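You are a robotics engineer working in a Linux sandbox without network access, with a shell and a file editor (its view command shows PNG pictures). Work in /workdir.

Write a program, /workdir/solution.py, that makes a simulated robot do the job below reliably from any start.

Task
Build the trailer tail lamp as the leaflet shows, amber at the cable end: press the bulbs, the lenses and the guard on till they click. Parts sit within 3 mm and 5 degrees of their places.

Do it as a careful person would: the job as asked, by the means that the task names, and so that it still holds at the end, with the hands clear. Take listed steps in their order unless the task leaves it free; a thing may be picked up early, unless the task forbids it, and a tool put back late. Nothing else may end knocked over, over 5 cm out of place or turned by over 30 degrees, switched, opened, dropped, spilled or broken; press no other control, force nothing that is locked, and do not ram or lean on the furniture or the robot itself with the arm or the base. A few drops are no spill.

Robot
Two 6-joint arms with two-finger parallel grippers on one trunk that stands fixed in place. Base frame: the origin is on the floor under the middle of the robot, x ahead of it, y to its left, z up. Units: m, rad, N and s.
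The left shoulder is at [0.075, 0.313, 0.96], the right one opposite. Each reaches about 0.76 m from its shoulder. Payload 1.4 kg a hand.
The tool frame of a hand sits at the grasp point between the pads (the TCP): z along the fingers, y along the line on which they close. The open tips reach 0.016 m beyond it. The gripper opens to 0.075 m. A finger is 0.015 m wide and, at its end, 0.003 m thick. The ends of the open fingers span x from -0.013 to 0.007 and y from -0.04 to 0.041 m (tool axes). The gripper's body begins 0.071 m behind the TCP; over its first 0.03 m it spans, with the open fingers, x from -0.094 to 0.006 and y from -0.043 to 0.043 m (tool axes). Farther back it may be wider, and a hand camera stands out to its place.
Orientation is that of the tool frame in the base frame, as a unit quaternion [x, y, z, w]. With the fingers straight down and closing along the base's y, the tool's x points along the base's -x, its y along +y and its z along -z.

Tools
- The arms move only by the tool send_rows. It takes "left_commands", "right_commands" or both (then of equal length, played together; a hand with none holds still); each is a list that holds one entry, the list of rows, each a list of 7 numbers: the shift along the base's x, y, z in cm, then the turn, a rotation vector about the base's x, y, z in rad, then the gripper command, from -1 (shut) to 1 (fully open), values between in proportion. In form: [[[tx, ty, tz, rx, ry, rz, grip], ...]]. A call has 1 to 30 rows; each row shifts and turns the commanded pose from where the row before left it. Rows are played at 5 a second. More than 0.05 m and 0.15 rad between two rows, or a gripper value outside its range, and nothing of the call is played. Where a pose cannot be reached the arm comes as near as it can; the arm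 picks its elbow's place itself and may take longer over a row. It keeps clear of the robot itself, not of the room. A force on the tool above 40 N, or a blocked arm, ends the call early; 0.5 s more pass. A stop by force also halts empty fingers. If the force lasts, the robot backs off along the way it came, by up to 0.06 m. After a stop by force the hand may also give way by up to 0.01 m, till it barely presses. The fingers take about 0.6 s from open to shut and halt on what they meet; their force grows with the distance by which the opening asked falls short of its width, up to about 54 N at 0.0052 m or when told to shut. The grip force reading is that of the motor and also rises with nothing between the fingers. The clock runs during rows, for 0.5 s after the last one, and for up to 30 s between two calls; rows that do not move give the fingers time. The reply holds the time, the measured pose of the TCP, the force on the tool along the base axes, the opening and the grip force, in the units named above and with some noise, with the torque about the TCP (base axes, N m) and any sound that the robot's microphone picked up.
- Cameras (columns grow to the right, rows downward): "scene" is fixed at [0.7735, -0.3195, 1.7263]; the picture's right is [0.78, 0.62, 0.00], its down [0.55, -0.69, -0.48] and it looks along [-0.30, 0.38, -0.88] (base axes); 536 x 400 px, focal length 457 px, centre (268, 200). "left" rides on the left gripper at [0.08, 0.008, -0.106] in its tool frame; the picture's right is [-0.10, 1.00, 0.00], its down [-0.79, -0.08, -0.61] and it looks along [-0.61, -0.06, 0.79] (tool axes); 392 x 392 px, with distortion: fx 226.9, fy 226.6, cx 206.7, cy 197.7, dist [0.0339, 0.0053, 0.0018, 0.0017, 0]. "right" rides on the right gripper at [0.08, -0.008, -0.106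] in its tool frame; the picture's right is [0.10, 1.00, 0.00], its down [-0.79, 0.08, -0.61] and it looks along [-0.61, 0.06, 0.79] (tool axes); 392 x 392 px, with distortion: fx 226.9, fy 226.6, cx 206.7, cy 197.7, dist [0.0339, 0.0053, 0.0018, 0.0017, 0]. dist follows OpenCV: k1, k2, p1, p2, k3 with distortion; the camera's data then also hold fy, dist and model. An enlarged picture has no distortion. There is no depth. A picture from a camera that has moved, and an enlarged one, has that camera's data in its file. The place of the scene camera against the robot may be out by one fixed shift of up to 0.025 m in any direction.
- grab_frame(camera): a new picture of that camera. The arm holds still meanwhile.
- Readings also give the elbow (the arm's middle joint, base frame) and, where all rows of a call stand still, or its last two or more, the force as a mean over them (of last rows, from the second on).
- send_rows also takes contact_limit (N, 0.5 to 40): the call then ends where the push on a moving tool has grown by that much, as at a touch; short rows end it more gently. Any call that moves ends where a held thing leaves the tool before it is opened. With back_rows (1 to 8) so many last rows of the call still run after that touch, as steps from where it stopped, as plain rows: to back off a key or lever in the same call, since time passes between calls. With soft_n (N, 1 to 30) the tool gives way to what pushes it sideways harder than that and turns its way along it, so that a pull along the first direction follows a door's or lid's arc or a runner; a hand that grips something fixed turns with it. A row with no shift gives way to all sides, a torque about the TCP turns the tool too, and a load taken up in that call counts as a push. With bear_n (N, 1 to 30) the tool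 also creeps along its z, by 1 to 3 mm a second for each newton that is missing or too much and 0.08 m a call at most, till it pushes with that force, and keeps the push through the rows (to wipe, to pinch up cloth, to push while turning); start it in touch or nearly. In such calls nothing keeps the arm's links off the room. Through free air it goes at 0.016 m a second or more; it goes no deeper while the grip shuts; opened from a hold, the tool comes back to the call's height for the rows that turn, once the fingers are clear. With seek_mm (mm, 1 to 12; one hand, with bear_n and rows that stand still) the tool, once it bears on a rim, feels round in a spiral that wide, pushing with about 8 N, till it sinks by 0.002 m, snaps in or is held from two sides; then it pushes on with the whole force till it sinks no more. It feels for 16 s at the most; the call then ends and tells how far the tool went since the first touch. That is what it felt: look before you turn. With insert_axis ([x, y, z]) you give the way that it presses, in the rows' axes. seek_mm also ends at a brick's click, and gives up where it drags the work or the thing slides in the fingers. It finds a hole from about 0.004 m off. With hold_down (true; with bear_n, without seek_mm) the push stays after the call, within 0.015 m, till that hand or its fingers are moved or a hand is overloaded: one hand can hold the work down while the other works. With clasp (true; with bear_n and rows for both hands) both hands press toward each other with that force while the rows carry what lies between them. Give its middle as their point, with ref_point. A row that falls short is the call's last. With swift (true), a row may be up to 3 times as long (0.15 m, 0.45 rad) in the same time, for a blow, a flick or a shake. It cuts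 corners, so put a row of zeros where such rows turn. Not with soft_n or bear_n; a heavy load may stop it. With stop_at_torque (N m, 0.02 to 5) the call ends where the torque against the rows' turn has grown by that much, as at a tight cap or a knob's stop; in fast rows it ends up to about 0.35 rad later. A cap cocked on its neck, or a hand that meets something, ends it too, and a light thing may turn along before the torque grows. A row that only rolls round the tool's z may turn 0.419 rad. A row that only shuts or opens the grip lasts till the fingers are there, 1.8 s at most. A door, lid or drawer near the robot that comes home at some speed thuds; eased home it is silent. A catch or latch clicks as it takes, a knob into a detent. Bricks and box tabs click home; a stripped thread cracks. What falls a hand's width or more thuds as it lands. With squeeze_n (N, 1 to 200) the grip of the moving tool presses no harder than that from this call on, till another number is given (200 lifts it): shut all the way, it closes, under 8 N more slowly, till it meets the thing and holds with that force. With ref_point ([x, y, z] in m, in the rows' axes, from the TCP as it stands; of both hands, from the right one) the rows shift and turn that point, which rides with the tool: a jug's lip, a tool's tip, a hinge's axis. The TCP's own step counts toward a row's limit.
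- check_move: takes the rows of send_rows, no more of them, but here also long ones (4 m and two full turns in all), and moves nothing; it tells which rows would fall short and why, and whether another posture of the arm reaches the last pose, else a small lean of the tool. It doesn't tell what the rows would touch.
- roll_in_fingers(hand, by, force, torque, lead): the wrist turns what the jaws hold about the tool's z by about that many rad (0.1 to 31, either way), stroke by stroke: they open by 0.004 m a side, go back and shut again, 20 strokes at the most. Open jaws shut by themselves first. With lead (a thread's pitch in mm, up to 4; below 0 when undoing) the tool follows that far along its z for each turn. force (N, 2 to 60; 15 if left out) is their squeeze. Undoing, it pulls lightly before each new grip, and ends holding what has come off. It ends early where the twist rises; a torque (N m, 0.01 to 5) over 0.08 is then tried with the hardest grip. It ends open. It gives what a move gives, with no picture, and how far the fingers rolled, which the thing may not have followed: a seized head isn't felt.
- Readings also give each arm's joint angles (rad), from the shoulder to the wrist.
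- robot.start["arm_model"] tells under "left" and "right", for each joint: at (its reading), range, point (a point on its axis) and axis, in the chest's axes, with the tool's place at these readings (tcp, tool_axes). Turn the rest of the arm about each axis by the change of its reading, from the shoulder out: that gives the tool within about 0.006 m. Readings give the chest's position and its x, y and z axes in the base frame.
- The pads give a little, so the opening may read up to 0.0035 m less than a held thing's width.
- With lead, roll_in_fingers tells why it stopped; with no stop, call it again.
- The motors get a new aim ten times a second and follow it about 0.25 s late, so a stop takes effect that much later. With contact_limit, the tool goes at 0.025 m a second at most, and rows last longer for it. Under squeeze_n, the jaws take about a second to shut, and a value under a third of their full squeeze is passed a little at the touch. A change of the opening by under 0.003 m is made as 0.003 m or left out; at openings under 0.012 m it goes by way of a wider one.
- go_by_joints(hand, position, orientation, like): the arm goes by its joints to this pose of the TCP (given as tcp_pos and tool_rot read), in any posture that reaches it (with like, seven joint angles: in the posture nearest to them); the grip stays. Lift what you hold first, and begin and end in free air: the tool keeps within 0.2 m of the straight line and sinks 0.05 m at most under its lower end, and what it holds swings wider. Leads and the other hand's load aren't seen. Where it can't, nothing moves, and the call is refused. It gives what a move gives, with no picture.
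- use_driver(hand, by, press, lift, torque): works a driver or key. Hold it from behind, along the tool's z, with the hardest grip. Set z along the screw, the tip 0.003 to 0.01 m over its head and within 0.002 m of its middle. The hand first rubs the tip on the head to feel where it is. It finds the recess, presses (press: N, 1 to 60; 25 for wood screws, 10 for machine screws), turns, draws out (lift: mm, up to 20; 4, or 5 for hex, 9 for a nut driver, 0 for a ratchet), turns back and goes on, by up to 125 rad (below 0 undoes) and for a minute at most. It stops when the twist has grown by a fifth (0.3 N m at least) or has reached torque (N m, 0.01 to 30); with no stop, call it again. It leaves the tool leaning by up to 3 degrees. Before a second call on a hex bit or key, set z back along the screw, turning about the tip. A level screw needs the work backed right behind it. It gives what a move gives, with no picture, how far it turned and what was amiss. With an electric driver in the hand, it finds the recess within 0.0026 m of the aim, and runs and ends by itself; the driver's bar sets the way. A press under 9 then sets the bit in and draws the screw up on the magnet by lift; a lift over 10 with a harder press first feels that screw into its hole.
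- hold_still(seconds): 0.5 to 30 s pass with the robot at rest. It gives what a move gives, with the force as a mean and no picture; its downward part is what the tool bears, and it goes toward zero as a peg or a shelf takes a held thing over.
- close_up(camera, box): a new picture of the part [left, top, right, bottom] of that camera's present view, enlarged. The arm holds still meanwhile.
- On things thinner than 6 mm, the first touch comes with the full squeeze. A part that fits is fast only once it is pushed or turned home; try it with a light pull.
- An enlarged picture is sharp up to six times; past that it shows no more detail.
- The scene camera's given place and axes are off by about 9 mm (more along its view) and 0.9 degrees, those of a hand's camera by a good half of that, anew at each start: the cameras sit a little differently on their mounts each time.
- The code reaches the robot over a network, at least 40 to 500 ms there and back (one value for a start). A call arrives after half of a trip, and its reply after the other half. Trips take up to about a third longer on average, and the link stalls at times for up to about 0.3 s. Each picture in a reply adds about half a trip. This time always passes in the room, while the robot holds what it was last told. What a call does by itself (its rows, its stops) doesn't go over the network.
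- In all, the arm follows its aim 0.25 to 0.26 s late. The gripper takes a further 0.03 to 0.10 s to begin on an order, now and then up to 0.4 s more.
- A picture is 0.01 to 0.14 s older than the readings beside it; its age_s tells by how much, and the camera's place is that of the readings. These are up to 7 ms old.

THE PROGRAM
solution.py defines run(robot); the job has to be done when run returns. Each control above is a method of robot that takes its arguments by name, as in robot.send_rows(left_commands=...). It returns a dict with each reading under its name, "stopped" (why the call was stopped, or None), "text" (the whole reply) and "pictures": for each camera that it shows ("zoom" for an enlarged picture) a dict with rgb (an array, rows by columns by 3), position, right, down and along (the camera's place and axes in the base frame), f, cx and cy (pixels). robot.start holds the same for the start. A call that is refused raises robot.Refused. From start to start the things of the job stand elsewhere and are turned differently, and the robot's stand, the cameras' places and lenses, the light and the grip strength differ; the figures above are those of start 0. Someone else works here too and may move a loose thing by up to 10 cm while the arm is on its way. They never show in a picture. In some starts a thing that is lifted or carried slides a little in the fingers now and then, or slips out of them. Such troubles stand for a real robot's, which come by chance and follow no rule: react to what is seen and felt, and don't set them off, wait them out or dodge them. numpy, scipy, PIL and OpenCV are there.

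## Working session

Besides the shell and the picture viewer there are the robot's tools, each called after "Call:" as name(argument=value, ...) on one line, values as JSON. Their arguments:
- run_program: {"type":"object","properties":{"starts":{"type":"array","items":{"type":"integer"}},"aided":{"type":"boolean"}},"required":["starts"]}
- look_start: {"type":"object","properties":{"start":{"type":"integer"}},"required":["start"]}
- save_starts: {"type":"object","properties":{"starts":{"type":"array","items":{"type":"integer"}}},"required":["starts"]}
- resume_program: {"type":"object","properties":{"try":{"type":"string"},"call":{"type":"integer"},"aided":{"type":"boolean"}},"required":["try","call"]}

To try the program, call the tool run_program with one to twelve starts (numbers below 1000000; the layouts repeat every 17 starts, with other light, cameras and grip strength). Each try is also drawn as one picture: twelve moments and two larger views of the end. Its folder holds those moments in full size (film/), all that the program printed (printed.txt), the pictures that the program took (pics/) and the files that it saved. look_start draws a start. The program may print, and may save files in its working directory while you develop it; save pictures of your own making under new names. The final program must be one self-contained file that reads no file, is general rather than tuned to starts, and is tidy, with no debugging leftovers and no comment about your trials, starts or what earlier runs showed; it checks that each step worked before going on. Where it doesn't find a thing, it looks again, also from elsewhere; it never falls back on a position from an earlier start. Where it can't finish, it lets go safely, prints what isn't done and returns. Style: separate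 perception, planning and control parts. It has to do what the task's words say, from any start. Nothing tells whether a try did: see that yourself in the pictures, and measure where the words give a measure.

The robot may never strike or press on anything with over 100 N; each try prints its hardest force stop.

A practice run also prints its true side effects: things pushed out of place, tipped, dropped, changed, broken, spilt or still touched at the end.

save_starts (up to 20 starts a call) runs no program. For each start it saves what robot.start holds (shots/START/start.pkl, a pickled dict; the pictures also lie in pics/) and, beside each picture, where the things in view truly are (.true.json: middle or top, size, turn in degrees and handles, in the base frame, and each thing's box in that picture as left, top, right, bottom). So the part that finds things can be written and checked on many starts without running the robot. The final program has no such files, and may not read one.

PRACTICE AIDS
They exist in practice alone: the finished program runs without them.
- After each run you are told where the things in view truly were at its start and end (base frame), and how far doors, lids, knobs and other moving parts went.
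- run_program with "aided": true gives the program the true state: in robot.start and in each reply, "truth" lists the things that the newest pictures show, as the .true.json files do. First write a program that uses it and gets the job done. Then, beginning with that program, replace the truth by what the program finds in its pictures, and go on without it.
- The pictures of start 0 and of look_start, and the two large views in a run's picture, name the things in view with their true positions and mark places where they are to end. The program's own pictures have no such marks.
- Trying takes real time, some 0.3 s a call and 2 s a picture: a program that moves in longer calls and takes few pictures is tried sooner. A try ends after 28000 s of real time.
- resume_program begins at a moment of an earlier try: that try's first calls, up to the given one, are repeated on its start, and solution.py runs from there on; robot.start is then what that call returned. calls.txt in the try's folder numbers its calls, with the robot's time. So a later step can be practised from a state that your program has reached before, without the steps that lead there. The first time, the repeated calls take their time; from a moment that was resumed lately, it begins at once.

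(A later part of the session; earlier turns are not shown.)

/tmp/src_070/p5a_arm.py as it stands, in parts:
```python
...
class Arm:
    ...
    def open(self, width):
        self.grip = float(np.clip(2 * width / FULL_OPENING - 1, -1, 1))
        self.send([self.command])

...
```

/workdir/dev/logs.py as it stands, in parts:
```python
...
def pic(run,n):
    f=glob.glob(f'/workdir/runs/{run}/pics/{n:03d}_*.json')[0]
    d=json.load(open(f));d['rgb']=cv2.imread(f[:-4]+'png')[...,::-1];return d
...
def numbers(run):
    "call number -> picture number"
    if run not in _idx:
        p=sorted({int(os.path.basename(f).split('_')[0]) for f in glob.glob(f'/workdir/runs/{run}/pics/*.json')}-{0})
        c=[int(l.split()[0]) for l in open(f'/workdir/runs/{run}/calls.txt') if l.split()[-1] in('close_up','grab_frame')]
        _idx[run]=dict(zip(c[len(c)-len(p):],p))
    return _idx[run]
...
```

View /workdir/v/a.png

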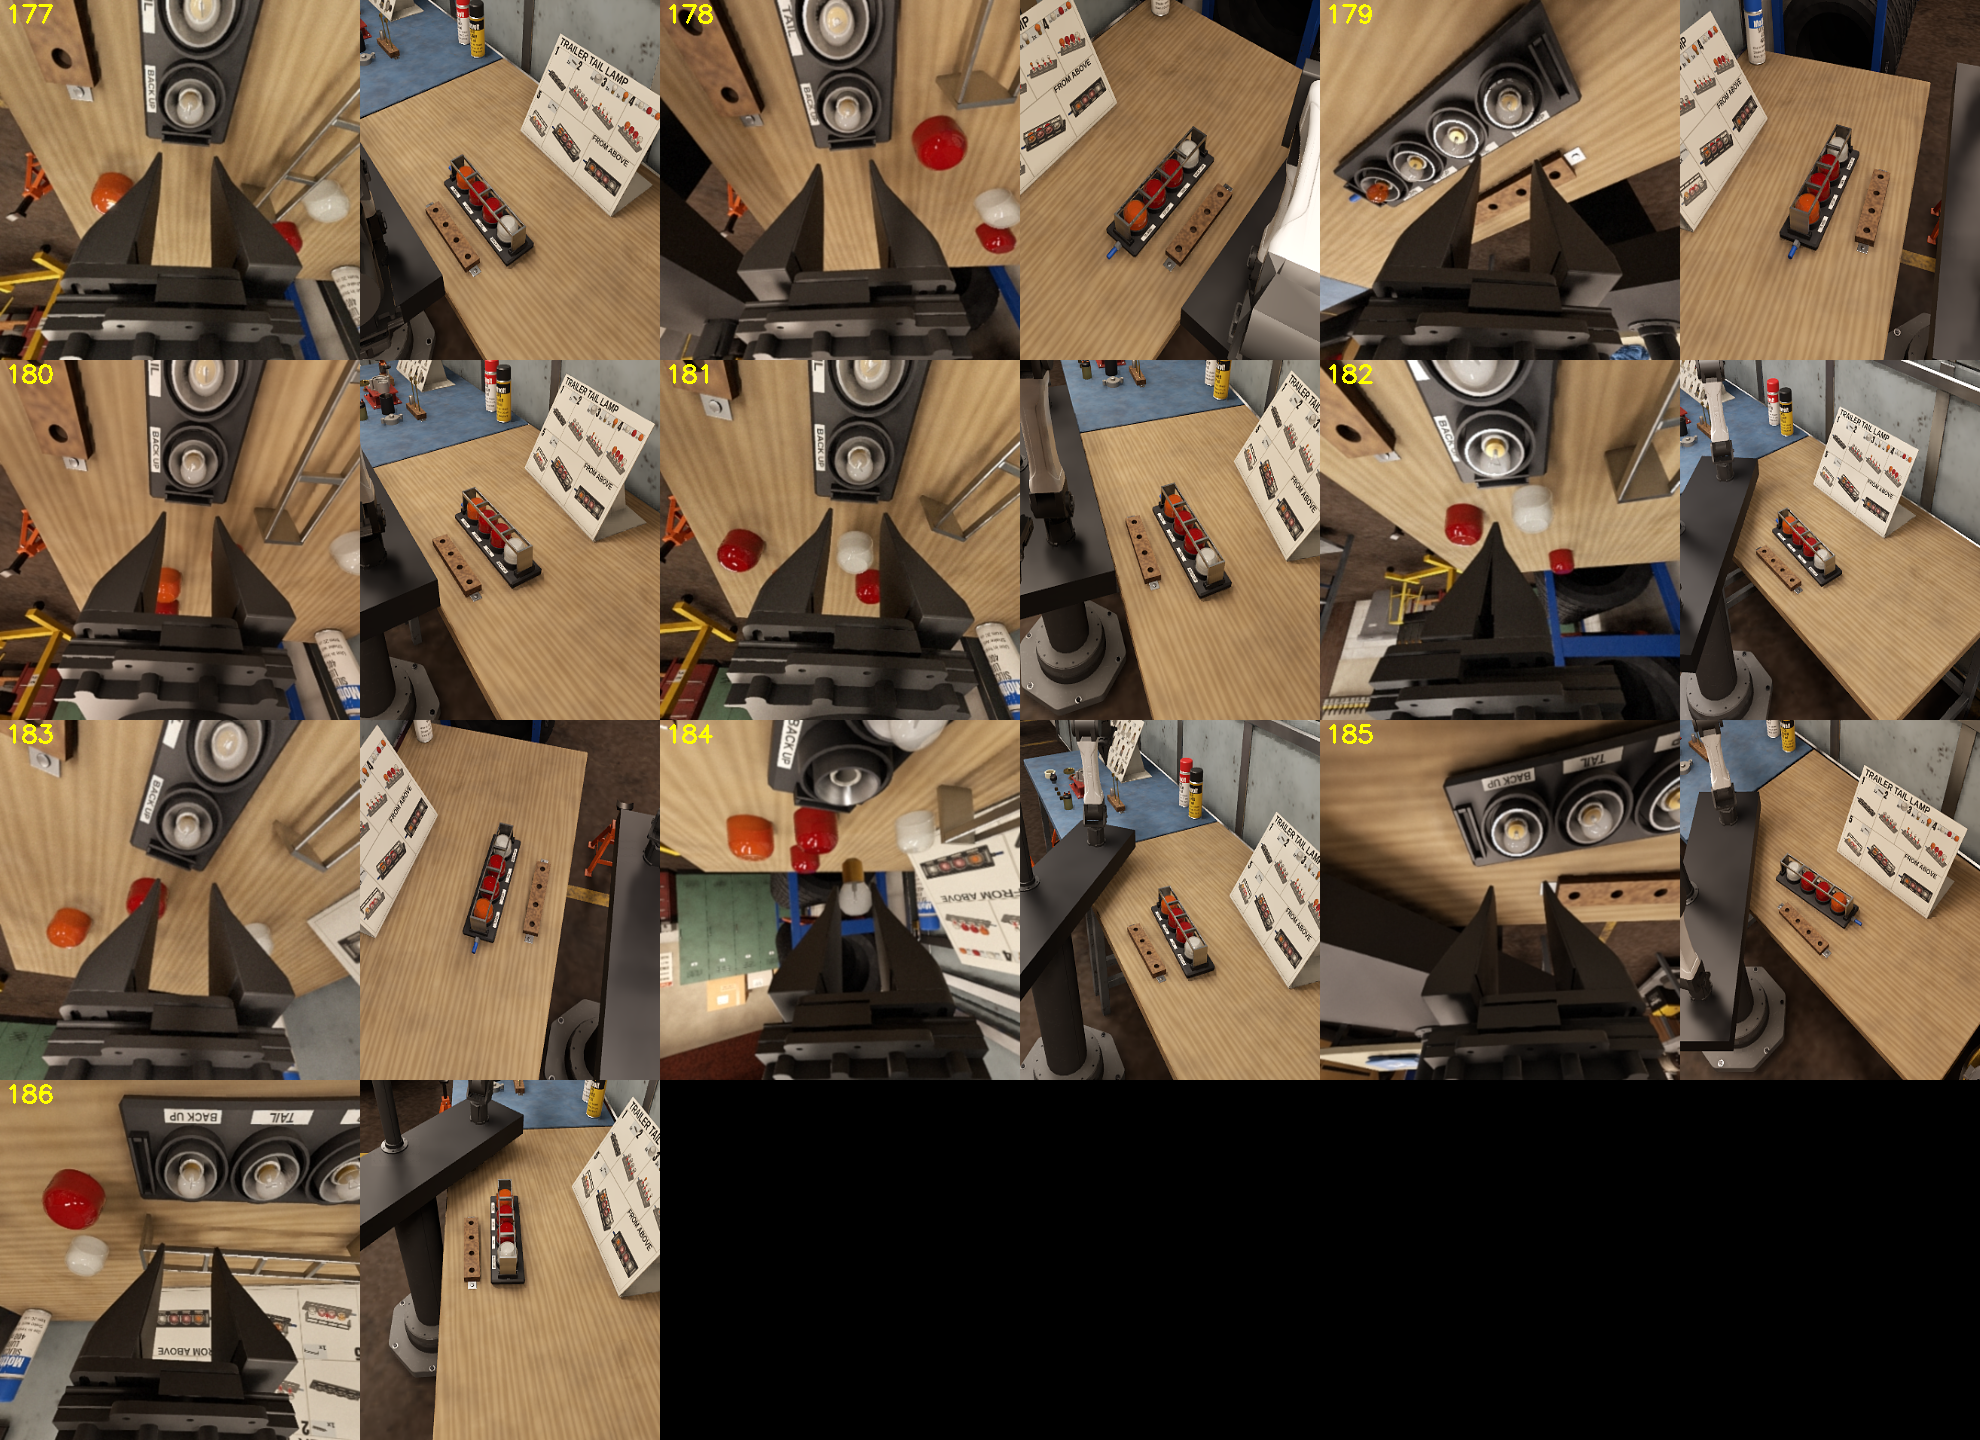

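```bash
cd /workdir/dev; export OMP_NUM_THREADS=1; python - <<'E'
from logs import *
rows=[]
for s in (178,182,183,184,185,186):
    run=f'070_start{s}';N=numbers(run)
    G=[int(l.split()[0]) for l in open(f'/workdir/runs/{run}/calls.txt') if l.split()[-1]=='grab_frame']
    idx=[29,30,31,32,33,-12,-11,-10]
    r=np.hstack([cv2.resize(pic(run,N[G[i]])['rgb'][...,::-1].copy()[:280],(245,175),interpolation=cv2.INTER_AREA) for i in idx]);cv2.putText(r,str(s),(5,165),0,.7,(0,255,255),2);rows.append(r)
cv2.imwrite('/workdir/v/a.png',np.vstack(rows))
E
```

```text
(no output)
```

View /workdir/v/a.png

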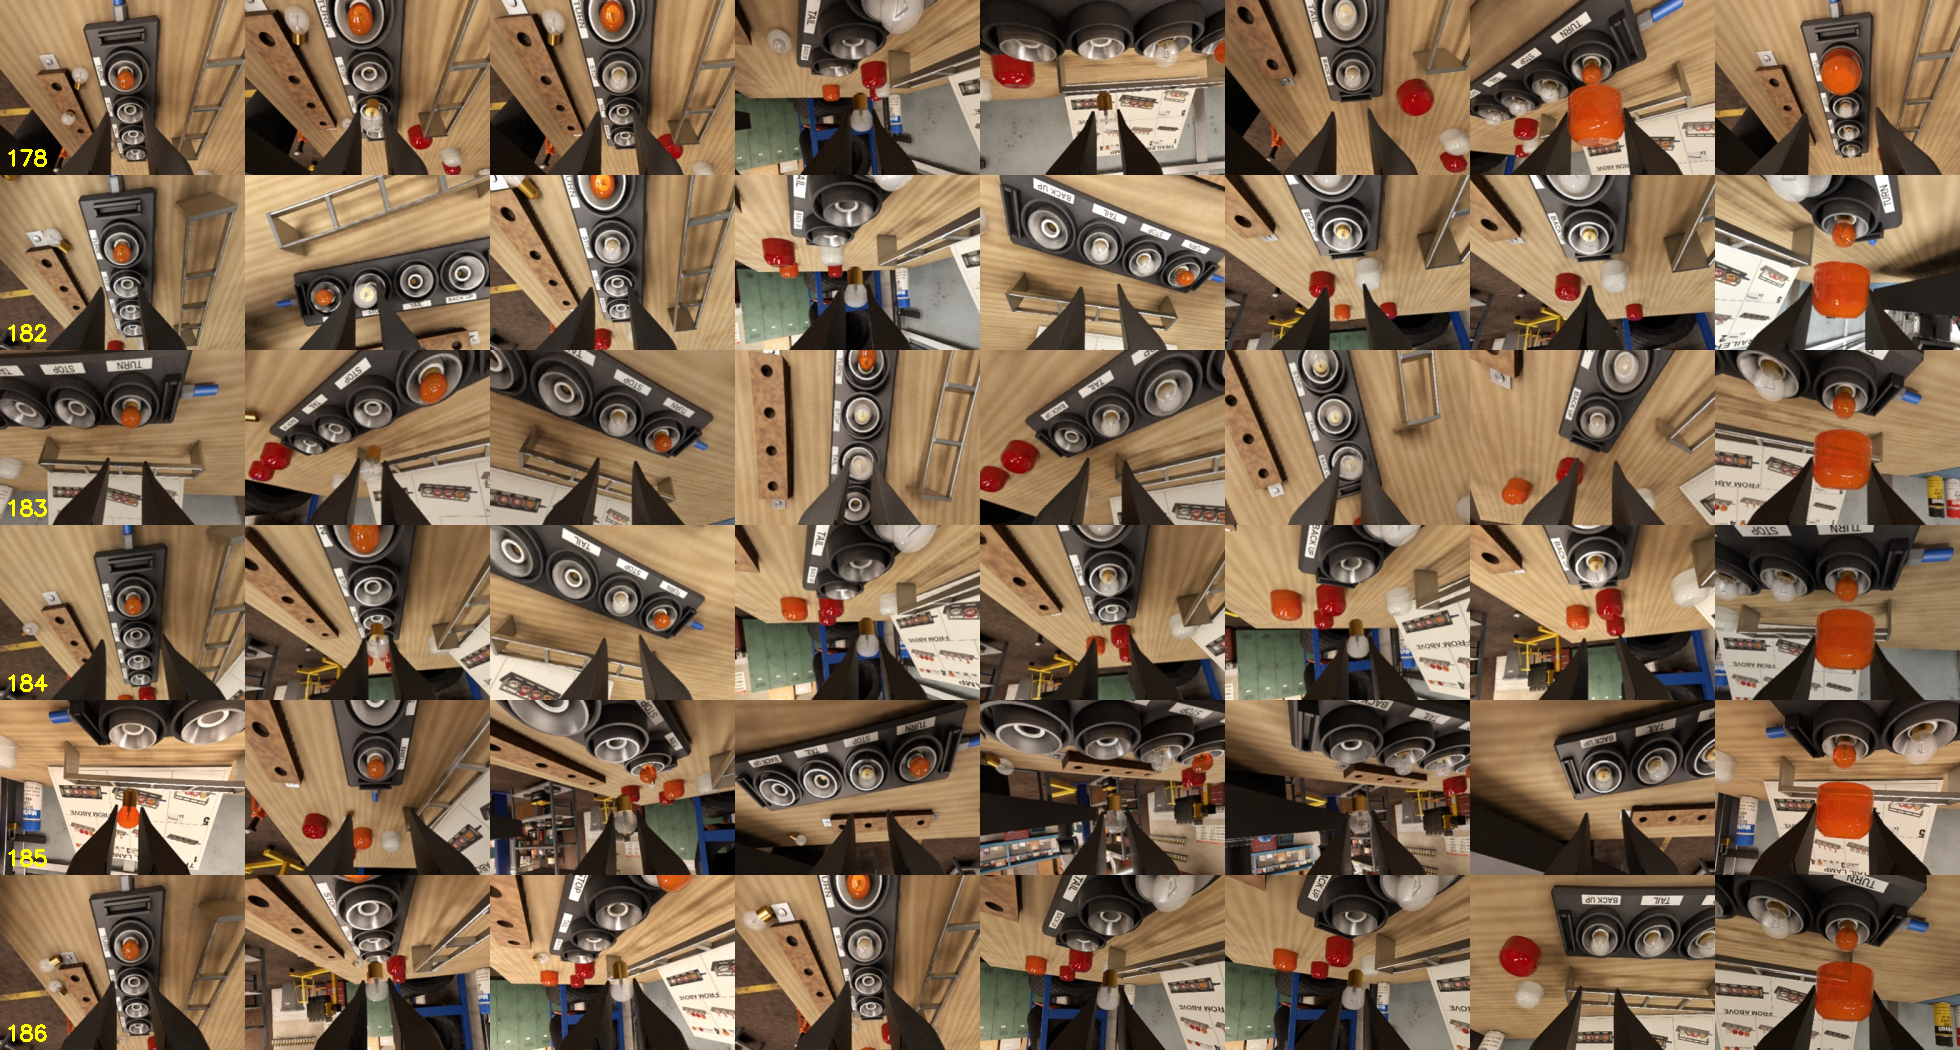

